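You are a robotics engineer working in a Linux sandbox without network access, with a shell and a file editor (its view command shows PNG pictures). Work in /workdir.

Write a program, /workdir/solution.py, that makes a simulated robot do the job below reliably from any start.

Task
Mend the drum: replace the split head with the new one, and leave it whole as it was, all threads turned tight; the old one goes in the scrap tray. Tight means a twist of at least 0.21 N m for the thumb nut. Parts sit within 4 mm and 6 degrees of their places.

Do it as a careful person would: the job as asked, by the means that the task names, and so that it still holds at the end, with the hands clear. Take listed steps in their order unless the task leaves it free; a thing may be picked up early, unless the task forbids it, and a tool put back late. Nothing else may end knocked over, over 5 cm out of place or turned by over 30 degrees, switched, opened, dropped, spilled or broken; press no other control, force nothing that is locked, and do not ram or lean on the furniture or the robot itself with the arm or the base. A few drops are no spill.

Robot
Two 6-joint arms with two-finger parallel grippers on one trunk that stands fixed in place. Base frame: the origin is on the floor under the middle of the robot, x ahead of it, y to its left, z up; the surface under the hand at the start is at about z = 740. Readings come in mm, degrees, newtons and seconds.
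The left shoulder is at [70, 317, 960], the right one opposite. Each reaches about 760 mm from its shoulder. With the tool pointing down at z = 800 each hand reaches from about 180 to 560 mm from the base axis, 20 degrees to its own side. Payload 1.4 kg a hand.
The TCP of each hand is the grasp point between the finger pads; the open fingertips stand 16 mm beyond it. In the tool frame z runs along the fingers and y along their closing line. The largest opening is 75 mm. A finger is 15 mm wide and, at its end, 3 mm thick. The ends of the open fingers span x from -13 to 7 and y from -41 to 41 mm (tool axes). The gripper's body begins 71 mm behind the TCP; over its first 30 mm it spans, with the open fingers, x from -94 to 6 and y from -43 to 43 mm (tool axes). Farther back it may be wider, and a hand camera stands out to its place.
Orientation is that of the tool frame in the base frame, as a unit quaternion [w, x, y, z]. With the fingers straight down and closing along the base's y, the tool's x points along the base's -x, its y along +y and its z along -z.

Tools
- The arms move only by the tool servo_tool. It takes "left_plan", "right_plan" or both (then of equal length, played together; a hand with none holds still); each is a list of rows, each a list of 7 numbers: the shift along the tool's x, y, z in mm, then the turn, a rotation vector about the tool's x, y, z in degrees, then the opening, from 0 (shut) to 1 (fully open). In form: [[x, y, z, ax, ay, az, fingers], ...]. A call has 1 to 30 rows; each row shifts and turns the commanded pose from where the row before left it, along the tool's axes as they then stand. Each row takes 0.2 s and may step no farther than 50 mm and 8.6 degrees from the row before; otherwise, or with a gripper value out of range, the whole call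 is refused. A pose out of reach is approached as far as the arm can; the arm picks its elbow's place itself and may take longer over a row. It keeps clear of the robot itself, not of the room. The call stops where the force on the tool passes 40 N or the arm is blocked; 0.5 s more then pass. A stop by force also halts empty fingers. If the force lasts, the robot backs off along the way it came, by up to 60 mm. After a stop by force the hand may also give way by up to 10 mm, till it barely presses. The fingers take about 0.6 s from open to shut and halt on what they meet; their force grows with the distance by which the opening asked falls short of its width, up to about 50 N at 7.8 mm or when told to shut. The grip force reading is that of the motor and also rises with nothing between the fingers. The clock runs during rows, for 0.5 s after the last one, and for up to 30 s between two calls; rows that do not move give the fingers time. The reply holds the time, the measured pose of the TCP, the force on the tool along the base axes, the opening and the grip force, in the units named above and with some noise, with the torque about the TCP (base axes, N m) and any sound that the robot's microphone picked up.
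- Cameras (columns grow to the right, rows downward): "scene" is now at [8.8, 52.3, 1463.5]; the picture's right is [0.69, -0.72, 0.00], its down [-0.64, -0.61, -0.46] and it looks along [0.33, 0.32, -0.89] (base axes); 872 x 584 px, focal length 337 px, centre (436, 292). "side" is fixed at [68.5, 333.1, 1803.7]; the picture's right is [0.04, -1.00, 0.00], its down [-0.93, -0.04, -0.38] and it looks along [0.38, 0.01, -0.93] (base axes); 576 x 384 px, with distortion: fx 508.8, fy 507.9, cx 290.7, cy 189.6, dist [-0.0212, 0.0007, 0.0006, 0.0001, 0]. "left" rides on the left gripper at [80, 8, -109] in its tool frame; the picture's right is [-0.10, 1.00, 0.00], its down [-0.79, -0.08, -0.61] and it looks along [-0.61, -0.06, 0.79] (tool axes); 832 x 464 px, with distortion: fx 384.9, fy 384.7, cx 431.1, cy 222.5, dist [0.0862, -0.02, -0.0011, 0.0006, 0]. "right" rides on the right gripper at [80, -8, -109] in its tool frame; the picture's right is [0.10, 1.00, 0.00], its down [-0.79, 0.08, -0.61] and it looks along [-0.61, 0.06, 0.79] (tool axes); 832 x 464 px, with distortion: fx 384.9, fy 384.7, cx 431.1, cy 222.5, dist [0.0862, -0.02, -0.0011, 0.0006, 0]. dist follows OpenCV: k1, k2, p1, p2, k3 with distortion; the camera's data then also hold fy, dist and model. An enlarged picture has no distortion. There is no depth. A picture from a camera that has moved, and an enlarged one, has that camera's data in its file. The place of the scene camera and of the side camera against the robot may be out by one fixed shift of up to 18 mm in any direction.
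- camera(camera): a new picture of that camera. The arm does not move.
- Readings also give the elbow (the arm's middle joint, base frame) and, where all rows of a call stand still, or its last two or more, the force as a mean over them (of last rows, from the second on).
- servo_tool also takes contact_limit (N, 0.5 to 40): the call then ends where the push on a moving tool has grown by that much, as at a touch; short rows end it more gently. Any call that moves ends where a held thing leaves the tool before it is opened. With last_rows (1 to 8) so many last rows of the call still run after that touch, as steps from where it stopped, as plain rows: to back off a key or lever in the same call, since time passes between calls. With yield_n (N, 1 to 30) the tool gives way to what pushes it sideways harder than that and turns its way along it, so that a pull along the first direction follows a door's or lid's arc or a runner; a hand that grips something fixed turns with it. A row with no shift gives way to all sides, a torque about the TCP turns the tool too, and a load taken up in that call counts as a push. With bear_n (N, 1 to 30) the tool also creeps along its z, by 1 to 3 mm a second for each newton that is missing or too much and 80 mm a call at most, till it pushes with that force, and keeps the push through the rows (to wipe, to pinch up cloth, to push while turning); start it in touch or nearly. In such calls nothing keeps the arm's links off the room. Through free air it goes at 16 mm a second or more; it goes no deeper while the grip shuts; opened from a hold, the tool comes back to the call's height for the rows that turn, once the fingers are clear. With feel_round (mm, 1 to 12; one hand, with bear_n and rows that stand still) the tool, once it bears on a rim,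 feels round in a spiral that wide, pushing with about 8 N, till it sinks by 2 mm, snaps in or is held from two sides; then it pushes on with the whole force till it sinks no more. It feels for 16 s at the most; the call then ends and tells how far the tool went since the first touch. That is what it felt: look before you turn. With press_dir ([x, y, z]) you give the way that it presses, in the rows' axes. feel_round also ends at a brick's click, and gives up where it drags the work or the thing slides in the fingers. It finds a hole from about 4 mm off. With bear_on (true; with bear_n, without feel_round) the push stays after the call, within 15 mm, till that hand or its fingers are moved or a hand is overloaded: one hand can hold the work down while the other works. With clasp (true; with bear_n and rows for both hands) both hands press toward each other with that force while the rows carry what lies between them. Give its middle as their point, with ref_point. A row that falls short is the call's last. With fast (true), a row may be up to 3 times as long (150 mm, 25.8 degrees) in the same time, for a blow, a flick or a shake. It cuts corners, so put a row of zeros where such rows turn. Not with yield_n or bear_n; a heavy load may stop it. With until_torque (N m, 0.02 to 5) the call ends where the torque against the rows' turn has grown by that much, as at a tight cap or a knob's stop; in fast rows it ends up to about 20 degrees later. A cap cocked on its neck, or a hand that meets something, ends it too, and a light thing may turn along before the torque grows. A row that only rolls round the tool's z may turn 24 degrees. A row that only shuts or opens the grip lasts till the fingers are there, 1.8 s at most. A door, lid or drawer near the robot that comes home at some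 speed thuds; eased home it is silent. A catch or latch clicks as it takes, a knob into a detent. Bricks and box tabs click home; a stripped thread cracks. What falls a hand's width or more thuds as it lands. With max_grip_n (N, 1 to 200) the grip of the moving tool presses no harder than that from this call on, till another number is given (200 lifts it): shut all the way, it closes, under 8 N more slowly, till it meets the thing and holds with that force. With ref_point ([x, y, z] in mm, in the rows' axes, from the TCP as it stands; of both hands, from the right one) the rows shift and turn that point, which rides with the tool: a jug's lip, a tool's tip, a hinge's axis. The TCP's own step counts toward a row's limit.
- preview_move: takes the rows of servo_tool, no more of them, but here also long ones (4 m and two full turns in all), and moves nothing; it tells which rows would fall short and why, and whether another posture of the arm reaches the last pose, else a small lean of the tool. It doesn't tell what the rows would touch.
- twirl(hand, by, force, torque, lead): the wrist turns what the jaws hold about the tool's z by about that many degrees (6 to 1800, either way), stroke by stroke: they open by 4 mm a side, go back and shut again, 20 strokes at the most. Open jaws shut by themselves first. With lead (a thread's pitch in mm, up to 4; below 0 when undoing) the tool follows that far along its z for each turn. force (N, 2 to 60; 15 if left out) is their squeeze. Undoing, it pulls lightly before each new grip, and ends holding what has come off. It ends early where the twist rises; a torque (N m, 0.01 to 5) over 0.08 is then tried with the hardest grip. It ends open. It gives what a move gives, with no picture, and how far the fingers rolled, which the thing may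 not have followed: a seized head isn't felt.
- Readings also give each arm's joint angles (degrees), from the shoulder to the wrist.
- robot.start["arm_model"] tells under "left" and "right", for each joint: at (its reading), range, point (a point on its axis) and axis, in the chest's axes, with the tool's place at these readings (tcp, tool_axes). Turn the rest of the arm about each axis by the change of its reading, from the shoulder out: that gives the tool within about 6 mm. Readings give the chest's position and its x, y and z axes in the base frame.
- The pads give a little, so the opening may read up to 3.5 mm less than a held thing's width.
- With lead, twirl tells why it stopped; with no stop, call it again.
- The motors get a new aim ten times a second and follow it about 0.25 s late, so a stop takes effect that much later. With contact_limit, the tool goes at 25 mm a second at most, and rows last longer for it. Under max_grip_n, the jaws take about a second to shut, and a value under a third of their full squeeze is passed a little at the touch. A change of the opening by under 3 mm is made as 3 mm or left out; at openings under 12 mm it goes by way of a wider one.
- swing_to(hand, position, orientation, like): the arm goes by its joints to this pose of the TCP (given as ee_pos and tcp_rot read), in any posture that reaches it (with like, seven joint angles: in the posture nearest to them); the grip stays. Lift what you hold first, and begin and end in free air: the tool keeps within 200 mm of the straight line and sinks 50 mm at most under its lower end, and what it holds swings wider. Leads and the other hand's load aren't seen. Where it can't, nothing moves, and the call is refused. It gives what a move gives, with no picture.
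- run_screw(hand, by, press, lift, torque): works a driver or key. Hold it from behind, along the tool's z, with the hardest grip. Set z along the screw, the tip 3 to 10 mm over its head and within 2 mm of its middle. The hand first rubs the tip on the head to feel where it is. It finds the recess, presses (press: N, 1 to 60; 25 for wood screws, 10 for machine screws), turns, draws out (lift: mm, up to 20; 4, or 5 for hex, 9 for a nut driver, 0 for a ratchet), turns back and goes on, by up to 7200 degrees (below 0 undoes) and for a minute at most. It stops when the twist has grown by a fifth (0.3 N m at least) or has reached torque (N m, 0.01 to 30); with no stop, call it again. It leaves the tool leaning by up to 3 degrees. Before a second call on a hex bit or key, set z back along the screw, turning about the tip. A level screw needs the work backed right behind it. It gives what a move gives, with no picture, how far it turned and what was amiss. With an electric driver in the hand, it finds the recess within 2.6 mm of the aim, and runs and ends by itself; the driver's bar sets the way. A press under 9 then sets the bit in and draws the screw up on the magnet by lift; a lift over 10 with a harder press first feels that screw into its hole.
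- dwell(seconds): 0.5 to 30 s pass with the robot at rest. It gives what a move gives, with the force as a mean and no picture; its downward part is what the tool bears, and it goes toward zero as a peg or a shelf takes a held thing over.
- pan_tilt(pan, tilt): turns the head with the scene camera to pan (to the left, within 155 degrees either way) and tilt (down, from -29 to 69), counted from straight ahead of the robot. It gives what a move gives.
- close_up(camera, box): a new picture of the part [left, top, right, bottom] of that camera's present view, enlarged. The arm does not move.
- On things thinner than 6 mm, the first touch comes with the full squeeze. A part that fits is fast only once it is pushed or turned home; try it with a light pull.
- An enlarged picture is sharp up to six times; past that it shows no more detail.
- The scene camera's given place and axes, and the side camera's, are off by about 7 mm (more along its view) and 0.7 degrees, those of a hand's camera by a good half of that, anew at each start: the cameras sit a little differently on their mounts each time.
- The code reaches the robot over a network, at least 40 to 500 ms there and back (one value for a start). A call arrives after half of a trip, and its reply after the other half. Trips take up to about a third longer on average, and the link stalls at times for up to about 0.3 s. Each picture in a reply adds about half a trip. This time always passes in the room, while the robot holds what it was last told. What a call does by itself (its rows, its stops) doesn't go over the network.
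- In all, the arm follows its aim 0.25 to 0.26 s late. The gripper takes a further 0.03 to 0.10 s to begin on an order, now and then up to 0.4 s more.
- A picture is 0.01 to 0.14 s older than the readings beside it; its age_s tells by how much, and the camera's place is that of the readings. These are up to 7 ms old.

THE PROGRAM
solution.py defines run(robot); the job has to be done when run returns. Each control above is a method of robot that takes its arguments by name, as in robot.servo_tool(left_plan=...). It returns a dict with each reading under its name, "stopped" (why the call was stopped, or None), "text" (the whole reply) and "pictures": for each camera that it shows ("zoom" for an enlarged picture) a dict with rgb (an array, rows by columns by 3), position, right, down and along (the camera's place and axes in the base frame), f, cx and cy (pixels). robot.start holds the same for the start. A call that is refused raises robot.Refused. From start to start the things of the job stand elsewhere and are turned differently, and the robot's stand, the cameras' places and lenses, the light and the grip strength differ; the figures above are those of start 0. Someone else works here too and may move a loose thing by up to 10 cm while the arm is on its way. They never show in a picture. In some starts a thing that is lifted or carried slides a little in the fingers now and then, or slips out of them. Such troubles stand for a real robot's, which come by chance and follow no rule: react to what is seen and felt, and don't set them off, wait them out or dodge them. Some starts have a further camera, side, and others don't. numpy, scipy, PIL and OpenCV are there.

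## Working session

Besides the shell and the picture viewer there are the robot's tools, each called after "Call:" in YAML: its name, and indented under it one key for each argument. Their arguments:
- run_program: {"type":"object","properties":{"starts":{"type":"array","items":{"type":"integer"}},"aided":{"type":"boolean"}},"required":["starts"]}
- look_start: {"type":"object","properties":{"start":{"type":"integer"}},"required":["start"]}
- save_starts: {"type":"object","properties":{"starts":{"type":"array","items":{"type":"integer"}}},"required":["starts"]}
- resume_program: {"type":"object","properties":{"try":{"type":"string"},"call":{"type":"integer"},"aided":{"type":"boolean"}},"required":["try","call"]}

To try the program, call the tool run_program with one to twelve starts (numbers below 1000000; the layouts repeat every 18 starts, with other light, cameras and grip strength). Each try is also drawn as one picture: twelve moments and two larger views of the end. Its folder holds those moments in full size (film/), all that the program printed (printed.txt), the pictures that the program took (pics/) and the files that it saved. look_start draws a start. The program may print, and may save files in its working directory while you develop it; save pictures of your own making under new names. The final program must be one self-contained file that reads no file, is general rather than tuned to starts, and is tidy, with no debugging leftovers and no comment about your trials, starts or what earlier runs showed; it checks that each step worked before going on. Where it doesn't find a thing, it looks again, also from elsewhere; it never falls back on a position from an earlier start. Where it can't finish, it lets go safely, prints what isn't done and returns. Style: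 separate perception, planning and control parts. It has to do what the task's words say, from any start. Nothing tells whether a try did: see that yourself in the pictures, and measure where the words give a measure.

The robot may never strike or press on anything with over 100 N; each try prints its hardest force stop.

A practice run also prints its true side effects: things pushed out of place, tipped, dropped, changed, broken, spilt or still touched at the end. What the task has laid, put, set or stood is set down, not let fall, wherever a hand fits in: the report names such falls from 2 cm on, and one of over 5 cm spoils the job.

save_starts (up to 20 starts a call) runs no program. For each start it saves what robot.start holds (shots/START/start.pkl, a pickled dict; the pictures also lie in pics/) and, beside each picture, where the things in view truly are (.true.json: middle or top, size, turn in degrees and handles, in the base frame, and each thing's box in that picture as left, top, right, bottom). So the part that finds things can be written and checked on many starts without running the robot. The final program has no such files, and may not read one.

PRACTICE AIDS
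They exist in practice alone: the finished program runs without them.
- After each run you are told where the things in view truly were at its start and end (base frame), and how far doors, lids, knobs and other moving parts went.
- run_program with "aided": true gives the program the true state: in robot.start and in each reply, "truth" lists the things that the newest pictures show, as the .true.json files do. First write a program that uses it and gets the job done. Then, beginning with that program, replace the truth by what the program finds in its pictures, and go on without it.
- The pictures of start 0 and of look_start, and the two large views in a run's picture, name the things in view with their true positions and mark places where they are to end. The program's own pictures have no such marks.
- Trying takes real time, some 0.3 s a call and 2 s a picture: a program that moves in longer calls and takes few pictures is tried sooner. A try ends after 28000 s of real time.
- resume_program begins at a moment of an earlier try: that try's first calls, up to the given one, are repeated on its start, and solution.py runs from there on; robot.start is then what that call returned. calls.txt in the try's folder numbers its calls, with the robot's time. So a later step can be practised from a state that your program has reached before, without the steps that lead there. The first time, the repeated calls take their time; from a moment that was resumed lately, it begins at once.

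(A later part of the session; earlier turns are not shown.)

```bash
cd /workdir && cat src/30_estimate.py src/40_world.py
```

```text
# ======================================================================================
# Perception: where the hands and the things truly are
# ======================================================================================

class Estimator:
    """Kalman filter over the errors of the arms and of the scene camera, and the places (x, y, yaw) of things that
    stand level. An arm's errors: joint offsets, a shift and turn of its base, of its hand, and the joints' play."""

    JOINTS, BASE, HAND, PLAY, SIZE = slice(0, 6), slice(6, 12), slice(12, 18), slice(18, 24), 24
    PLAY_SIZE = np.array([0.1, 0.04, 0.04, 0.08, 0.08, 0.08])
    PRIOR = np.r_[1.5, 1.5, 1.5, 4, 4, 3, 6, 6, 6, 1.2, 1.2, 1, 4, 4, 4, 1.5, 1.5, 2, PLAY_SIZE]

    def __init__(self):
        self.x, self.P = np.zeros(0), np.zeros((0, 0))
        self.slots, self.kin = {}, {}
        self._slot("scene", np.zeros(9), (10, 10, 10, 5, 5, 7, 0.7, 0.7, 0.7))

    def _slot(self, name, value, sigma):
        if name not in self.slots:
            self.slots[name] = np.arange(len(self.x), len(self.x) + len(value))
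            self.x, self.P = np.pad(self.x, (0, len(value))), np.pad(self.P, (0, len(value)))
        i = self.slots[name]
        self.x[i], self.P[i], self.P[:, i] = value, 0, 0
        self.P[i, i] = np.square(sigma)

    def add_arm(self, side, kin):
        """The errors are large in angle but leave the fingertips near their read place, which ties them together."""
        self.kin[side] = kin
        self._slot(side, np.zeros(self.SIZE), self.PRIOR)
        q, i = np.array([0, 25, -10, 70, 0, 0.0]), self.slots[side]
        H = self._jacobian(lambda x: self.tool(side, q, x), self.x, i)[:3]
        gain = self.P @ H.T @ np.linalg.inv(H @ self.P @ H.T + 10 ** 2 * np.eye(3))
        self.P -= gain @ H @ self.P

    def put(self, name, T, sigma=(10, 10, 5)):
        self._slot(name, [T[0, 3], T[1, 3], heading(T[:, 0])], sigma)

    def mark(self, name, thing):
        """Remember where a thing is now, so that later corrections of the whole scene move the mark too."""
        self._slot(name, self.x[self.slots[thing]], np.zeros(3))
        i, j = self.slots[name], self.slots[thing]
        self.P[i] = self.P[j]
        self.P[:, i] = self.P[:, j]

    def doubt(self, name, mm, degrees):
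        i = self.slots[name]
        self.P[i, i] += np.square([mm, mm, degrees])

    def place(self, name, height=0.0, x=None):
        px, py, yaw = (self.x if x is None else x)[self.slots[name]]
        return upright(px, py, TABLE + height, yaw)

    def _errors(self, side, x=None):
        e = (self.x if x is None else x)[self.slots[side]]
        at = shift(*self.kin[side].base)
        return e[self.JOINTS] + e[self.PLAY], at @ twist(e[self.BASE]) @ inv(at), twist(e[self.HAND])

    def tool(self, side, q, x=None):
        """True tool pose at read joint values."""
        offsets, base, hand = self._errors(side, x)
        return base @ self.kin[side].forward(q + offsets) @ hand

    def joints(self, side, T):
        """Read joint values that put the tool truly at T."""
        offsets, base, hand = self._errors(side)
        return self.kin[side].inverse(inv(base) @ T @ inv(hand)) - offsets

    def arm_moved(self, side, change):
        """The play in a joint is forgotten as the joint moves, and the other errors drift a little."""
        i = self.slots[side]
        keep = np.exp(-np.abs(change) / 3.0)
        play = i[self.PLAY]
        self.x[play] *= keep
        self.P[play] *= keep[:, None]
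        self.P[:, play] *= keep
        self.P[play, play] += self.PLAY_SIZE ** 2 * (1 - keep ** 2)
        self.P[i[self.JOINTS], i[self.JOINTS]] += 0.02 ** 2 * min(np.abs(change).max() / 45, 1)

    @staticmethod
    def _jacobian(function, x, indices):
        H, back = np.zeros((6, len(x))), inv(function(x))
        for i in indices:
            step = x.copy()
            step[i] += 0.01
            D = back @ function(step)
            H[:, i] = np.r_[D[:3, 3], np.degrees([D[2, 1], D[0, 2], D[1, 0]])] / 0.01
        return H

    def camera(self, viewer, x=None):
        """True pose of a hand's camera or of the scene camera."""
        if viewer.name in self.kin:
            return self.tool(viewer.name, viewer.q, x) @ viewer.mount
        e = (self.x if x is None else x)[self.slots[viewer.name]]
        return shift(*e[:3]) @ viewer.given @ twist(e[3:])

    def _view(self, viewer, name, height):
        def seen(x):
            return inv(self.camera(viewer, x)) @ self.place(name, height, x)
        return seen, np.r_[self.slots[viewer.name], self.slots[name]]

    def expect(self, viewer, name, height, noise):
        """Pose and covariance of a thing in the frame of a camera; noise is that of the single picture."""
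        seen, indices = self._view(viewer, name, height)
        H = self._jacobian(seen, self.x, indices)
        return seen(self.x), H @ self.P @ H.T + np.diag(np.square(noise))

    def observe(self, viewer, name, height, noise, fit):
        """Take in a fit that was made with expect's result as its prior."""
        seen, indices = self._view(viewer, name, height)
        x = self.x
        for _ in range(3):
            H = self._jacobian(seen, x, indices)
            precision = np.linalg.inv(H @ self.P @ H.T + np.diag(np.square(noise)))
            gain = self.P @ H.T @ precision
            x = self.x + gain @ (untwist(inv(seen(x)) @ fit.T) + H @ (x - self.x))
        self.x = x
        self.P = self.P - gain @ H @ self.P + gain @ np.linalg.inv(fit.info + precision) @ gain.T
        self.P = (self.P + self.P.T) / 2


# ======================================================================================
# Planning: what stands where, and how far an arm keeps from it
# ======================================================================================

PARKED = np.array([75.0, -17, 15, 72, 0, 0])            # of the left arm; the right one is its mirror image
HAND_CAMERA = (80, 0, -112)                             # in the tool's frame


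def corner_distance(beside, above):
    """Signed distance from a prism, given the distances from its side and from its end."""
    return np.hypot(np.maximum(beside, 0), np.maximum(above, 0)) + np.minimum(np.maximum(beside, above), 0)


def body_clearance(balls):
    """The gap between each ball (x, y, z, radius) and the room that the robot keeps free round its plate and trunk."""
    x, y, z, radius = np.moveaxis(balls, -1, 0)
    plate = corner_distance(np.maximum(x - PLATE[1, 0], np.abs(y) - PLATE[1, 1]), np.maximum(z - PLATE[1, 2], PLATE[0, 2] - z))
    return np.minimum(plate - 14, np.hypot(x, y) - 90) - radius


class World:
    """All that is known of the table and the parts. A part is fitted to the drum, stands somewhere, is held or is lost."""

    def __init__(self):
        self.estimator = Estimator()
        self.table = self.leaflet = None                    # top views of the distance to the edge of each
        self.surveyed = None                                # where the drum stood in those top views
        self.fitted = dict(AS_FOUND)                        # name: pose in the drum's frame
        self.standing = {}                                  # name: pose in the frame of its place on the table
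        self.lost = {}                                      # name: pose at which it was last known
        self.touched = False                                # whether a hand was at the drum since it was last seen

    def place(self, name, height=0.0):
        return self.estimator.place(name, height)

    def pose(self, name):
        if name in self.fitted:
            return self.place("drum") @ self.fitted[name]
        return self.place(name) @ self.standing.get(name, np.eye(4))

    def stand(self, name, T, sigma=(3, 3, 2)):
        self.estimator.put(name, T, sigma)
        self.standing[name] = inv(self.place(name)) @ T

    def toppled(self, name):
        return name in self.standing and tilt_of(self.standing[name]) > 0.1

    def stands_on(self, name, level):
        return name in self.standing and not self.toppled(name) and abs(self.standing[name][2, 3] - level) < 1

    def remove(self, name):
        self.fitted.pop(name, None)
        self.standing.pop(name, None)

    def lose(self, name, T):
        self.remove(name)
        self.lost[name] = T

    def touch(self):
        self.estimator.doubt("drum", 2, 1)
        self.touched = True

    def rod(self, i, height=0.0, drum="drum"):
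        return (self.place(drum) @ rod_pose(i, height))[:3, 3]

    def astray(self):
        """The drum's pose against the place where it belongs."""
        return inv(self.place("home")) @ self.place("drum")

    def share_astray(self):
        """How much of its leeway the drum has used up."""
        T = self.astray()
        return np.hypot(np.hypot(*T[:2, 3]) / 50, heading(T[:, 0]) / 30)

    def on_map(self, P):
        return P - self.place("survey")[:3, 3] + self.surveyed

    def ground(self, point):
        """The height at which a part that is let go over a point comes to lie."""
        if flat_distance(point, self.place("drum")[:3, 3]) < HEAD_RADIUS:
            return HEAD_SEAT + HEAD_HEIGHT
        if "rest" in self.standing and flat_distance(point, self.place("rest")[:3, 3]) < 35:
            return NEW_HEAD_LEVEL
        return TRAY_FLOOR if np.abs(apply(inv(self.place("tray")), point)[:2]).max() < TRAY_HALF else 0.0

    def lay(self, name, T):
        """Note a part that was found at a pose; one that lies about level on the ground is taken to do so exactly."""
        level = self.ground(T[:3, 3])
        flat = tilt_of(T) < (25 if name in NUTS else 3.5) and abs(T[2, 3] - TABLE - level) < 9 and level < HEAD_SEAT
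        self.stand(name, levelled(T, TABLE + level) if flat else T)

    def vacant(self, name, middle):
        """Whether a lost part can have its middle at a point: off the leaflet, and not in the place of a like part."""
        like = [other for other in (*self.standing, *(set(self.fitted) & set(NUTS)))
                if other != name and not isinstance(SHAPES[other], Block) and (other in NUTS) == (name in NUTS)]
        return (TopView.lookup(self.leaflet, self.on_map(middle)) > 0
                and all(np.linalg.norm(middle_of(SHAPES[other], self.pose(other)) - middle) > 24 for other in like))

    def cylinders(self):
        """(name, foot, radius, height) of upright cylinders that hold the round things."""
        middle, hoop_on = self.place("drum")[:3, 3], "hoop" in self.fitted
        out = [("drum", middle, HEAD_RADIUS, HEAD_SEAT + HEAD_HEIGHT)]
        out += [("fitted hoop", middle, HEAD_RADIUS, HOOP_SEAT + HOOP_HEIGHT)] * hoop_on
        for i, nut in enumerate(NUTS):
            foot = self.rod(i)
            out += [("lug", foot, 10, 46), (f"rod {i}", foot, 4, ROD_TOP)] + [("fitted hoop", foot, 13, NUT_SEAT)] * hoop_on
            if nut in self.fitted:
                out.append((f"knob {i}", foot, KNOB_RADIUS, self.fitted[nut][2, 3] + NUT_HEIGHT))
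        for name in self.standing:
            shape, T = SHAPES[name], self.pose(name)
            middle, cos, sin = middle_of(shape, T), abs(T[2, 2]), np.hypot(*T[:2, 2])
            out.append((name, middle * [1, 1, 0] + TABLE * UP, shape.radius + sin * shape.height / 4,
                        middle[2] - TABLE + cos * shape.height / 2 + sin * shape.radius))
        return out

    def clearance(self, balls, ignore=()):
        """The gap between each ball (x, y, z, radius) and the nearest obstacle."""
        def prism(side, top):
            return corner_distance(side, P[..., 2] - top)

        P = balls[..., :3]
        gap = P[..., 2] - (-np.inf if "table" in ignore else TABLE)
        if self.leaflet is not None:
            gap = np.minimum(gap, prism(TopView.lookup(self.leaflet, self.on_map(P)), TABLE + LEAFLET_HEIGHT) - 15)
        if "tray" in self.estimator.slots and "tray" not in ignore:
            wall = np.abs(np.abs(apply(inv(self.place("tray")), P)[..., :2]).max(-1) - TRAY_HALF + 2.5) - 2.5
            gap = np.minimum(gap, prism(wall, TABLE + TRAY_HEIGHT))
        for name, foot, radius, height in self.cylinders() if "drum" in self.estimator.slots else []:
            if name not in ignore:
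                gap = np.minimum(gap, prism(np.hypot(P[..., 0] - foot[0], P[..., 1] - foot[1]) - radius, TABLE + height))
        return gap - balls[..., 3]


def hand_balls(width):
    """Balls (x, y, z, radius) in the tool's frame that stand for the fingers, the gripper and its camera."""
    levels, backs, thick = np.array(Fingers.SECTIONS)[::-1].T
    balls = []
    for z in (16, 9, 2, -5, -11, -18, -26, -36, -48, -62):
        back = np.interp(z, levels, backs)
        balls += [(x, s * (width / 2 + np.interp(z, levels, thick)), z, 0)
                  for x in np.linspace(back, 6, int((6 - back) / 16) + 2) for s in (-1, 1)]
    balls += [(x, y, z, 0) for x in (-94, -44, 6) for y in (-44, 0, 44) for z in (-71, -101)]
    return np.array(balls + [(-44, 0, -125, 38), (-44, 0, -160, 38), (30, 0, -135, 18), (*HAND_CAMERA, 31)], float)


def rim_balls(shape, T):
    return np.column_stack([apply(T, shape.rim), np.zeros(len(shape.rim))])


class Reach:
    """Which poses one arm can take and how clear of everything it then is."""

    HAND = np.array([(-4, 0, 2, 16), (-12, 0, -20, 26), (-28, 0, -46, 40), (-44, 0, -88, 62), (-44, 0, -135, 48),
                     (30, 0, -130, 28), (*HAND_CAMERA, 35)], float)

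    def __init__(self, world, side, kin):
        self.world, self.side, self.kin = world, side, kin
        self.load = np.zeros((0, 4))                        # balls of a held thing in the tool's frame
        self.other_arm = np.zeros((0, 4))

    def holding(self, balls=()):
        """This arm as it would be with another load, or with none."""
        other = copy.copy(self)
        other.load = np.reshape(balls, (-1, 4))
        return other

    def joints(self, T):
        return self.world.estimator.joints(self.side, T)

    def tool(self, q):
        return self.world.estimator.tool(self.side, q)

    def balls(self, q, width, as_read=False):
        """Balls in the base frame for the hand, its load and the forearm, at rows of joint values."""
        T = self.kin.forward(q) if as_read else self.tool(q)
        hand = np.vstack([hand_balls(width), self.load])
        _, elbow, first, wrist = self.kin.frames(q)[0]
        links = np.stack([wrist, first, (2 * first + elbow) / 3, (first + 2 * elbow) / 3, elbow], -2)
        P = np.concatenate([hand[:, :3] @ np.swapaxes(T[..., :3, :3], -1, -2) + T[..., None, :3, 3], links], -2)
        radii = np.broadcast_to(np.r_[hand[:, 3], 44, 44, 40, 40, 45], P.shape[:-1])
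        return np.concatenate([P, radii[..., None]], -1)

    def bulk(self, q):
        """(centres, radii) of balls that fill the whole arm, for what it hides from the scene camera."""
        T, points = self.tool(q), self.kin.frames(q)[0]
        hand = self.HAND[:, :3] @ np.swapaxes(T[..., :3, :3], -1, -2) + T[..., None, :3, 3]
        links = [np.linspace(a, b, n, axis=-2) for a, b, n in zip(points[:-1], points[1:], (6, 7, 3))]
        return np.concatenate([hand, *links], -2), np.r_[self.HAND[:, 3], np.full(16, 44)]

    def hidden_share(self, poses, points, eye):
        """For each tool pose, the share of some points that the arm hides from an eye."""
        centres, radii = self.bulk(self.joints(np.asarray(poses)))
        rays = (eye - points) / np.linalg.norm(eye - points, axis=-1, keepdims=True)
        beside = np.linalg.norm(np.cross(centres[..., None, :] - points, rays), axis=-1)
        return (beside < radii[:, None]).any(-2).mean(-1)

    def room(self, q, width, ignore=(), margin=3.0):
        """Least gap for each row of joint values; far below zero where they are out of reach."""
        q = np.asarray(q)
        gaps = np.full(q.shape[:-1], -999.0)
        ok = self.kin.margin(q) > margin
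        if ok.any():
            balls = self.balls(q[ok], width)
            gap = np.minimum(self.world.clearance(balls, ignore), body_clearance(self.balls(q[ok], width, as_read=True)))
            for x in self.other_arm:
                gap = np.minimum(gap, np.linalg.norm(balls[..., :3] - x[:3], axis=-1) - balls[..., 3] - x[3])
            hand, upper_arm = balls[:, :-5], np.linspace(self.kin.base, balls[:, -1, :3], 4)[:3, :, None]
            own = np.linalg.norm(hand[..., :3] - upper_arm, axis=-1).min(0) - hand[..., 3] - 50
            gaps[ok] = np.minimum(gap.min(-1), own.min(-1))
        return gaps

    def ease(self, poses, width, ignore=()):
        """How freely the arm takes each tool pose: its gap to things and to its joints' limits, 15 at the most."""
        q = self.joints(np.asarray(poses))
        return np.minimum(np.minimum(self.room(q, width, ignore), self.kin.margin(q) - 2), 15)

    def goes_plainly(self, start, goal):
        """Whether the shut hand gets from one pose to another without a detour."""
        return Router(self, *self.joints(np.array([start, goal])), 0, 10).plain() is not None

    def route(self, start, goal, width):
        """Joint values to pass through on a clear way from start to goal; None if no way is found."""
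        for gap in (32.0, 20.0, 10.0, 3.0):
            router = Router(self, start, goal, width, gap)
            stops = router.plain() if gap > 20 else router.find()
            note('   route', stops and len(stops) - 2, gap)  #DBG
            if stops:
                return stops[1:]
        return None


class Router:
    """Finds a way in joint space that keeps a gap to everything; near its ends it may be as close as they are."""

    WEIGHTS = np.array([1, 1, 1, 0.5, 0.5, 0.35])

    def __init__(self, reach, start, goal, width, gap):
        self.reach, self.kin, self.width, self.gap = reach, reach.kin, width, gap
        self.ends = np.array([start, goal])
        self.end_rooms = reach.room(self.ends, width, margin=-20)
        self.end_places = self.kin.forward(self.ends)[:, :3, 3]
        self.margin = min(self.kin.margin(self.ends).min() - 1, 2)

    def clear(self, q):
        away = np.linalg.norm(self.kin.forward(q)[..., None, :3, 3] - self.end_places, axis=-1)
        need = np.minimum((self.end_rooms - 3 + 0.2 * away).min(-1), self.gap)
        return self.reach.room(q, self.width, margin=self.margin) >= need

    def passable(self, *stops):
        return all(self.clear(np.linspace(a, b, int(np.abs(b - a).max() / 2.5) + 6)).all() for a, b in zip(stops[:-1], stops[1:]))

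    def lifted(self, q, rise):
        T = self.kin.forward(q)
        inward = -direction(heading(T[:3, 3] - self.kin.base))
        for pull in (0, 40, 80, 140, -40, -80) if rise else ():
            high = self.kin.inverse(shift(*(rise * UP + pull * inward)) @ T)
            if self.kin.margin(high) > 2:
                return [high]
        return []

    def plain(self):
        """A way up, across and down; None if none of these is clear."""
        start, goal = self.ends
        for a, b in sorted(itertools.product((0, 40, 90, 160), repeat=2), key=sum):
            stops = [start, *self.lifted(start, a), *self.lifted(goal, b), goal]
            if self.passable(*stops):
                return stops
        return None

    def find(self):
        return self.plain() or self.shortened(self.search())

    def search(self):
        """Grow a random tree of ways from each end until the two meet."""
        rng = np.random.default_rng(0)
        trees = [[[end]] + [[end, q] for q in self.lifted(end, 40) if self.passable(end, q)] for end in self.ends]

        def nearest(tree, targets):
            gaps = np.linalg.norm((targets[:, None] - [way[-1] for way in tree]) * self.WEIGHTS, axis=-1)
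            return [tree[k] for k in gaps.argmin(1)], gaps.min(1)

        for _ in range(60):
            noise = rng.normal(0, (25, 35, 35, 12, 15, 60), (40, 6)) * rng.random((40, 1))
            noise[:, 3] -= noise[:, 1] + noise[:, 2]
            targets = self.ends[0] + rng.random((40, 1)) * (self.ends[1] - self.ends[0]) + noise
            for tree in trees:
                ways, gaps = nearest(tree, targets)
                tips = np.array([way[-1] for way in ways])
                steps = np.linspace(tips, tips + (targets - tips) * np.minimum(12 / gaps, 1)[:, None], 7)[1:]
                tree += [way + [q] for way, q, ok in zip(ways, steps[-1], self.clear(steps).all(0)) if ok]
            ways, gaps = nearest(trees[1], np.array([way[-1] for way in trees[0][-60:]]))
            for k in np.argsort(gaps)[:3]:
                first, second = trees[0][-60:][k], ways[k]
                if self.passable(first[-1], second[-1]):
                    return first + second[::-1]
        return None

    def shortened(self, stops):
        if stops is None:
            return None
        out, k = [stops[0]], 0
        while k < len(stops) - 1:
            k = next((j for j in range(len(stops) - 1, k + 1, -1) if self.passable(stops[k], stops[j])), k + 1)
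            out.append(stops[k])
        return out
```

```bash
cd /workdir && cat src/45_plans.py
```

```text
# ======================================================================================
# Planning: grips, strokes and parking places
# ======================================================================================

PINCH = np.array([-1.0, 0.0, 10.0])     # where the pads take a small thing, in the tool's frame
TIPS = np.array([0.5, 0.0, 16.0])       # the middle between the fingertips
KNOB_GRIP, BARREL_GRIP = 32.7, 8.0      # heights of the pinch over a nut's foot
NUT_CLEAR, NUT_WIDE = 42.0, 55.0        # openings at which the fingers pass round a knob on its rod, and on the table
ASIDE = (0, -25, 25, -50, 50, -80, 80)  # turns of a hand away from its arm's own line, the handiest first


def nut_grip(foot, azimuth, lean):
    return shift(*(foot + KNOB_GRIP * UP)) @ tool_turn(azimuth, lean) @ shift(*-PINCH)


def held_lean(load_pose):
    """The lean of the hand at which a nut that it holds is upright."""
    return np.degrees(np.arctan2(-load_pose[0, 2], -load_pose[2, 2]))


def carrying(load_pose, place, azimuth, lying=False):
    """The tool pose that has a held nut standing, or lying along the azimuth, at a place."""
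    lean = held_lean(load_pose)
    R = tool_turn(azimuth, max(lean - 90 * np.sign(lean), -28) if lying else lean)
    if not lying:
        R = turn(*np.degrees(np.cross((R @ load_pose)[:3, 2], UP))) @ R
    nut = R @ load_pose
    return shift(*(place - np.r_[middle_of(NUT, nut)[:2], apply(nut, NUT.rim)[:, 2].min()])) @ R


class Pinch:
    """How a loose nut is taken: by which arm, at what azimuth and lean of the hand, and how far from its foot.
    A square pinch closes across the axis of a nut that lies on its side."""

    def __init__(self, side, azimuth, lean, height=KNOB_GRIP, square=True):
        self.side, self.azimuth, self.lean, self.height, self.square = side, azimuth, lean, height, square

    def pose(self, nut):
        squaring = wrap(heading(nut[:, 2]) - self.azimuth, 180) * (self.square and abs(nut[2, 2]) < 0.95)
        return shift(*apply(nut, self.height * UP)) @ tool_turn(self.azimuth + squaring, self.lean) @ shift(*-PINCH)

    def held(self, T):
        """A nut's pose in the tool's frame once the fingers have closed; a square pinch centres and straightens it."""
        if not self.square:
            return T
        return shift(*(apply(T, self.height * UP) * [1, 0, 1])) @ inv(tool_turn(0, held_lean(T))) @ shift(z=-self.height)


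class Strokes:
    """How a nut is turned: by which arm, at what lean of the hand, and between which azimuths."""

    def __init__(self, side, lean, lo, hi):
        self.side, self.lean, self.lo, self.hi = side, lean, lo, hi
        self.middle, self.span = (lo + hi) / 2, hi - lo


def plan_strokes(world, reaches, i):
    """The longest stroke on the nut of one rod, with a hand as upright as can be and with reach to spare for a drum
    that creeps away; None if there is none."""
    options = []
    for reach, lean in itertools.product(reaches, (0, 8, 16, 24, 30, 36, -10)):
        azimuths = heading(world.rod(i) - reach.kin.base) + np.arange(-105, 106, 5.0)
        poses = np.array([[nut_grip(world.rod(i, NUT_SEAT + rise), a, lean) for a in azimuths] for rise in (0, 24)])
        clear = (reach.room(reach.joints(poses), NUT_CLEAR, [f"rod {i}", f"knob {i}"], margin=5) > 1.5).all(0)
        for spare in (0, 12, 24):
            clear &= (reach.kin.margin(reach.joints(shift(*(spare * direction(azimuths.mean()))) @ poses)) > 5).all(0)
            ends = np.flatnonzero(np.diff(np.r_[0, clear, 0])).reshape(-1, 2)
            options += [(5 * (b - a) - 1.5 * abs(lean) + 2.5 * spare, Strokes(reach.side, lean, azimuths[a], azimuths[b - 1]))
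                        for a, b in ends if b - a > 8]
    return max(options, key=lambda option: option[0])[1] if options else None


def pinch_ease(world, reach, name, pinches):
    """How freely a hand comes down on a loose nut; less so where the drum hides the nut from its camera."""
    poses = np.array([pinch.pose(world.pose(name)) for pinch in pinches])
    ease = np.minimum(reach.ease(poses, NUT_WIDE, [name]), reach.ease(shift(z=30) @ poses, NUT_WIDE, [name]))
    drum, to_drum = drum_shape(world.fitted), inv(world.place("drum"))
    nut = apply(to_drum @ world.pose(name), NUT.rim)
    for k in np.flatnonzero(ease > 4):
        hidden = drum.hides(nut, apply(to_drum @ shift(z=30) @ poses[k], HAND_CAMERA)).mean()
        ease[k] = min(ease[k], max(15 - 20 * hidden, 4))
    return ease


def plan_slip(world, reach, i, load_pose):
    """The azimuth at which a hand best lowers a held nut over its rod; None if it cannot."""
    if not -14 < held_lean(load_pose) < 38:
        return None
    aside = np.arange(-100, 101, 10.0)
    azimuths = heading(world.rod(i) - reach.kin.base) + aside
    poses = [[carrying(load_pose, world.rod(i, height), a) for a in azimuths] for height in (NUT_SEAT, ROD_TOP + 30)]
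    ease = reach.holding().ease(poses, NUT_CLEAR, [f"rod {i}"]).min(0)
    return azimuths[np.argmax(np.minimum(ease, 10) - np.abs(aside) / 25)] if ease.max() > 4 else None


def plan_fetch(world, reaches, i):
    """A pinch on a standing nut with which it can be lowered over its rod; None if there is none.
    The arm that will turn the nut is preferred, and a lean at which its camera sees the barrel."""
    turner = getattr(plan_strokes(world, reaches, i), "side", None)
    for reach in sorted(reaches, key=lambda reach: reach.side != turner):
        line = heading(world.place(NUTS[i])[:3, 3] - reach.kin.base)
        for lean in (16, 8, 24, 32, 0, -10):
            pinches = [Pinch(reach.side, line + aside, lean) for aside in ASIDE]
            ease = pinch_ease(world, reach, NUTS[i], pinches)
            if ease.max() > 3 and plan_slip(world, reach, i, inv(nut_grip(np.zeros(3), 0, lean))) is not None:
                return pinches[np.argmax(ease > min(ease.max() - 1, 10))]
    return None


def plan_righting(world, reaches, name):
    """The pinch on a nut, however it lies, that leaves it nearest to upright in the hand; None if there is none."""
    nut, options = world.pose(name), []
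    for reach in reaches:
        line = heading(nut[:3, 3] - reach.kin.base)
        azimuths = line + np.array(ASIDE) if abs(nut[2, 2]) >= 0.95 else heading(nut[:, 2]) + np.array([0, 180])
        height = BARREL_GRIP if tilt_of(nut) > 120 else KNOB_GRIP - 2
        pinches = [Pinch(reach.side, azimuth, lean, height) for azimuth in azimuths for lean in range(-45, 46, 3)]
        for pinch, ease in zip(pinches, pinch_ease(world, reach, name, pinches)):
            lean = held_lean(inv(pinch.pose(nut)) @ nut)
            if ease > 1.5 and abs(lean) < 140:
                options.append((abs(lean - 3) - min(ease, 6), pinch))
    return min(options, key=lambda option: option[0])[1] if options else None


def plan_any_pinch(world, reaches, name):
    """The freest pinch on a nut at whatever angle to its axis; None if there is none."""
    nut, options = world.pose(name), []
    for reach in reaches:
        height = BARREL_GRIP if tilt_of(nut) > 120 else KNOB_FOOT - 3
        pinches = [Pinch(reach.side, azimuth, lean, height, False) for azimuth in range(0, 360, 15) for lean in range(-9, 46, 6)]
        options += zip(pinch_ease(world, reach, name, pinches), pinches)
    ease, pinch = max(options, key=lambda option: option[0])
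    return pinch if ease > 0 else None


def plan_nut_order(world, reaches, side, rods, crosswise=False):
    """An order of the rods that changes arms least often, beginning with the arm on the given side."""
    sides = {i: getattr(plan_strokes(world, reaches, i), "side", None) for i in rods}

    def cost(order):
        used = [side, *(sides[i] for i in order)]
        crossing = len(order) < 4 or abs(order[0] - order[1]) == 2
        return sum(a != b for a, b in zip(used[:-1], used[1:])) + 9 * (crosswise and not crossing)
    return min(itertools.permutations(rods), key=cost)


def plan_view(reach, mount, target, turned=0.0, distance=250.0, lean=10.0):
    """Joint values from which the hand's camera has the target beyond its fingertips; None if there are none.
    turned counts from the arm's own line to the target."""
    sight, line = rotvec((0, -28, 0)) @ UP, heading(target - reach.kin.base)
    options = [(abs(a) / 15 + abs(b - lean) / 10 + abs(d) / 25, tool_turn(line + turned + a, b), distance + d)
               for a in (0, -20, 20, -45, 45) for b in (-10, 0, 10, 20, 30, 40, 50, 60) for d in (0, -30, 30, -60, 60, 110)]
    options.sort(key=lambda option: option[0])
    q = reach.joints(np.array([shift(*(target - apply(R, mount[:3, 3] + d * sight))) @ R for _, R, d in options]))
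    good = np.flatnonzero(reach.room(q, 75) > 20)
    return q[good[0]] if len(good) else None


def free_places(world, radius, height, near, keep_out=()):
    """Bare places on the table for a round thing, the handiest first; keep_out holds balls that the arms need."""
    places = np.dstack([TopView.GRID, np.full(TopView.CELLS, TABLE)])[::3, ::3].reshape(-1, 3)
    edge = TopView.lookup(world.table, world.on_map(places)) - radius
    bare = (edge > 12) & (np.abs(apply(inv(world.place("tray")), places)).max(1) > TRAY_HALF)
    places, edge = places[bare], edge[bare]
    balls = np.column_stack([places + 15 * UP, np.full(len(places), radius)])
    gap = np.minimum(world.clearance(balls, ["table"]), body_clearance(balls)) - 35
    for x in (x for x in keep_out if x[2] - x[3] < TABLE + height + 40):
        beside = np.hypot(*(places - x[:3]).T[:2]) - radius
        gap = np.minimum(gap, corner_distance(beside - 15, x[2] - TABLE - height) - x[3] - 12)
    cost = np.linalg.norm(places - near, axis=1) - 3 * np.minimum(edge, 70) - 3 * np.minimum(gap, 30) - 12 * np.minimum(gap, 0)
    return places[gap > -25][np.argsort(cost[gap > -25])]


def spots(reach, places, grips, width, apart=80.0):
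    """Yields places where a held thing can be set down, well apart, each with the tool pose for it.
    grips(place) lists the tool poses to choose from."""
    places = places[np.linalg.norm(places - reach.kin.base, axis=1) < 760]
    while len(places):
        poses = np.array(grips(places[0]))
        ease = np.minimum(reach.ease(poses, width, ["table"]), reach.ease(shift(z=50) @ poses, width))
        ease *= reach.holding().ease(poses, width) > 2
        if ease.max() > 8:
            yield places[0], poses[np.argmax(ease > min(ease.max() - 1, 12))]
        places = places[np.linalg.norm(places - places[0], axis=1) > (apart if ease.max() > 8 else 15)]


def plan_nut_spot(world, reach, load_pose, near, keep_out):
    """(place, azimuth, lying) for setting a held nut down; None if there is no place. A nut that the hand cannot
    stand upright is laid across the arm's line, from where a second pinch can."""
    places = free_places(world, KNOB_RADIUS + 10, NUT_HEIGHT, near, keep_out)
    for lying, asides in ((False, ASIDE), (True, (-80, 80, -55, 55, -105, 105))):
        def grips(place):
            return [carrying(load_pose, place, heading(place - reach.kin.base) + aside, lying) for aside in asides]
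        if abs(abs(held_lean(load_pose)) - 90 * lying) < 55:
            for place, T in spots(reach, places, grips, NUT_WIDE + 5):
                return place, heading(T[:, 1]) - 90, lying
    return None


# --- the hoop

HOOP_CLEAR = 24.0                       # opening at which the fingers pass on both sides of the hoop's wall
FITTED = ("drum", "fitted hoop", *(f"knob {i}" for i in range(4)))


def hoop_grips(lean):
    """Tool poses in the hoop's frame that pinch its wall from above between two ears, the best first."""
    at = shift(HOOP_WALL, 0, 10.5 + 5 * np.sin(np.radians(lean)))
    return np.array([quarter @ turn(z=45 + aside) @ at @ tool_turn(way, lean) @ shift(*-TIPS)
                     for aside in (0, -15, 15) for way in (90, -90) for quarter in QUARTERS])


def hoop_ease(reach, poses, ignore):
    return np.minimum(reach.ease(poses, HOOP_CLEAR, ignore), reach.ease(shift(z=45) @ poses, HOOP_CLEAR, ignore))


def hoop_merit(world, reach, poses, eye):
    """How well tool poses suit the hoop on the drum: they are free, and the scene camera sees past the arm."""
    ease = hoop_ease(reach, poses, FITTED)
    hidden = reach.hidden_share(shift(z=25) @ poses, apply(world.place("drum", ROD_TOP), HOOP.rim), eye)
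    return np.where(ease > 5, ease - 30 * hidden, -np.inf)


def quarter_merits(world, reach, grips, eye):
    """The merit of each grip for each quarter turn of the hoop on the drum; its former turn is preferred."""
    drum = world.place("drum", HOOP_SEAT)
    return np.array([hoop_merit(world, reach, drum @ quarter @ grips, eye) - 8 * (k > 0) for k, quarter in enumerate(QUARTERS)])


def plan_hoop_quarter(world, reach, grip, eye):
    return QUARTERS[quarter_merits(world, reach, grip[None], eye).argmax()]


def hoop_takes(world, reach, eye):
    """Yields (cost, grip) for each lean at which a hand can take the hoop from where it lies and work at the drum."""
    ignore = FITTED if "hoop" in world.fitted else ["hoop"]
    for lean in (0, 15, 30):
        grips = hoop_grips(lean)
        ease = hoop_ease(reach, world.pose("hoop") @ grips, ignore)
        merit = quarter_merits(world, reach, grips, eye).max(0) + np.minimum(ease - 8, 0) - np.arange(len(grips)) / 16
        merit[ease < 3] = -np.inf
        if merit.max() > -np.inf:
            yield lean / 3 - merit.max() / 2, grips[merit.argmax()]


def plan_hoop_take(world, reaches, eye):
    """(side, grip) for taking the hoop; None if no arm can."""
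    options = [(cost, reach.side, grip) for reach in reaches for cost, grip in hoop_takes(world, reach, eye)]
    note('  hoop take', [(round(o[0]), o[1][0]) for o in options])  #DBG
    return min(options, key=lambda option: option[0])[1:] if options else None


# --- the heads

class SideGrip:
    """A hand that points at a head from the side and a little from above, one finger over its edge and one under it."""

    def __init__(self, side, roll, azimuth, pitch):
        self.side, self.roll, self.azimuth, self.pitch = side, roll, azimuth, pitch
        self.ahead, self.turn = direction(azimuth), tool_turn(azimuth, 90 - pitch, roll)

    def edge(self, centre):
        return centre - HEAD_RADIUS * self.ahead

    def pose(self, edge, depth, width):
        """The tool pose that has a point on the lower pad, so far behind its tip, at an opening."""
        return shift(*edge) @ self.turn @ shift(-TIPS[0], np.sign(self.turn[2, 1]) * width / 2, depth - TIPS[2])


HEAD_CLEAR = 34.0                       # opening at which the fingers pass round a head's edge
HEAD_WAYS = (("drum", "tray"), ("rest", "drum"))
SHALLOW, DEEP = 8.0, 18.0               # how far the lower finger reaches under a head on the shell, and on its rest


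def tray_edge(world, grip):
    """Where the near edge of a head lies when the head is at the tray's far side."""
    tray = world.place("tray", TRAY_FLOOR)
    room = (TRAY_HALF - 10 - HEAD_RADIUS) / np.abs(grip.ahead @ tray[:3, :2]).max()
    return grip.edge(tray[:3, 3] + room * grip.ahead)


def head_stations(world, where, grip):
    """The tool poses that the hand passes through as it takes or leaves a head, and what it may touch there."""
    if where == "drum":
        edge, ignore = grip.edge(world.place("drum", HEAD_SEAT)[:3, 3]), FITTED
        steps = (-4, SHALLOW), (-4, -20), (25, -25), (160 * np.sin(np.radians(grip.pitch)) + 20, DEEP)
    elif where == "rest":
        edge, ignore = grip.edge(world.place("new head", NEW_HEAD_LEVEL)[:3, 3]), ("new head", *FITTED[1:])
        steps = (-4, DEEP), (-4, -20), (25, -25), (70, DEEP)
    else:
        edge, ignore = tray_edge(world, grip), FITTED[1:]
        steps = (2 * HEAD_RADIUS * np.sin(np.radians(grip.pitch)) + 35, SHALLOW), (25, SHALLOW), (32, -12), (70, -12)
    return [grip.pose(edge + rise * UP, depth, HEAD_CLEAR) for rise, depth in steps], ignore


def plan_side_grip(world, reach, roll, where):
    """(cost, grip) of the flattest free side grip at the drum, the rest or the tray."""
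    best = np.inf, None
    for pitch in {"drum": (10, 14, 18, 22, 26), "rest": (10, 14, 18, 22), "tray": (20, 26, 32, 38, 44, 50)}[where]:
        grips = [SideGrip(reach.side, roll, azimuth, pitch) for azimuth in range(-150, 151, 3)]
        stations = [head_stations(world, where, grip) for grip in grips]
        ease = reach.ease([poses for poses, _ in stations], HEAD_CLEAR, stations[0][1]).min(1)
        ease = np.minimum(ease, (np.roll(ease, 1) + ease + np.roll(ease, -1)).clip(0) / 3 + 1)
        cost = pitch / (3 if where == "tray" else 1) - 1.5 * min(ease.max(), 9)
        if ease.max() > 2.5 and cost < best[0]:
            best = cost, grips[ease.argmax()]
        if ease.max() >= 9:
            break
    return best


def plan_head_move(world, reaches, source, target):
    """(cost, grip, grip): the side grips of one arm at the two ends of a head's way; None where there are none."""
    options = [(999.0, None, None)]
    for reach, roll in itertools.product(reaches, (-90, 90)):
        cost, take = plan_side_grip(world, reach, roll, source)
        if take:
            more, leave = plan_side_grip(world, reach, roll, target)
            options.append((cost + more, take, leave))
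    return min(options, key=lambda option: option[0])


def plan_nudge(world, reaches, side, head):
    """(side, poses) for shut fingers that come down beside the low side of a head and push it to the shell's middle;
    None if no arm can. The head's pose and the tool's are in the drum's frame."""
    low, options = heading(head[:2, 3] + 40 * head[:2, 2]), []
    for reach, aside, way, lean in itertools.product(reaches, (0, -12, 12, -24, 24, -36, 36), (90, -90), (0, 15, 30)):
        clear = HEAD_RADIUS + head[:3, 3] @ direction(low + aside) + 18
        poses = [turn(z=low + aside) @ shift(radius, 0, HEAD_SEAT + rise) @ tool_turn(way, lean) @ shift(*-TIPS)
                 for radius, rise in ((clear, 55), (clear, -5), (HEAD_RADIUS + 3, -5))]
        ease = reach.ease(world.place("drum") @ poses, 0, ["drum"]).min()
        if ease > 4:
            options.append((abs(aside) / 6 + lean / 8 + 3 * (reach.side != side) - min(ease, 8), reach.side, poses))
    return min(options, key=lambda option: option[0])[1:] if options else None


def head_room(world, reaches):
    """Balls for the room that the hands and the heads will need as the heads are changed."""
    balls = [np.zeros((0, 4))]
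    for way in HEAD_WAYS:
        for where, grip in zip(way, filter(None, plan_head_move(world, reaches, *way)[1:])):
            reach = next(reach for reach in reaches if reach.side == grip.side)
            balls += list(reach.balls(reach.joints(np.array(head_stations(world, where, grip)[0])), HEAD_CLEAR))
            note('  head plan', where, grip.side, grip.roll, grip.azimuth, grip.pitch)  #DBG
    return np.vstack(balls)


def plan_hoop_spot(world, reaches, side, grip, start):
    """(cost, pose) of the place on the table where a hand, coming from a tool pose, parks the hoop so that it least
    hinders the change of heads."""
    carrier = next(reach for reach in reaches if reach.side == side).holding(rim_balls(HOOP, inv(grip)))
    places = free_places(world, EAR_REACH - 12, HOOP_HEIGHT, world.place("drum")[:3, 3])
    found = spots(carrier, places, lambda place: [upright(*place, yaw) @ grip for yaw in range(0, 360, 20)], HOOP_CLEAR)
    options = [(np.inf, None)]
    for rank, (_, T) in enumerate(itertools.islice(found, 3)):
        cost = 2 * rank + 60 * (not carrier.goes_plainly(start, shift(z=25) @ T))
        world.stand("hoop's place", T @ inv(grip))
        options.append((cost + sum(plan_head_move(world, reaches, *way)[0] for way in HEAD_WAYS), T @ inv(grip)))
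        world.remove("hoop's place")
    return min(options, key=lambda option: option[0])


def plan_hoop(world, reaches, eye):
    """(side, grip, the hoop's pose on the table) for taking the hoop off the drum; None if no arm can."""
    options = []
    for reach in reaches:
        for cost, grip in hoop_takes(world, reach, eye):
            more, spot = plan_hoop_spot(world, reaches, reach.side, grip, shift(z=60) @ world.pose("hoop") @ grip)
            options += [(cost + more, reach.side, grip, spot)] * (spot is not None)
            if any(option[1] == reach.side for option in options) and min(option[0] for option in options) < 16:
                break
    note('  hoop options', [(round(o[0]), o[1][0], o[3][:2, 3].round()) for o in options])  #DBG
    return min(options, key=lambda option: option[0])[1:] if options else None
```

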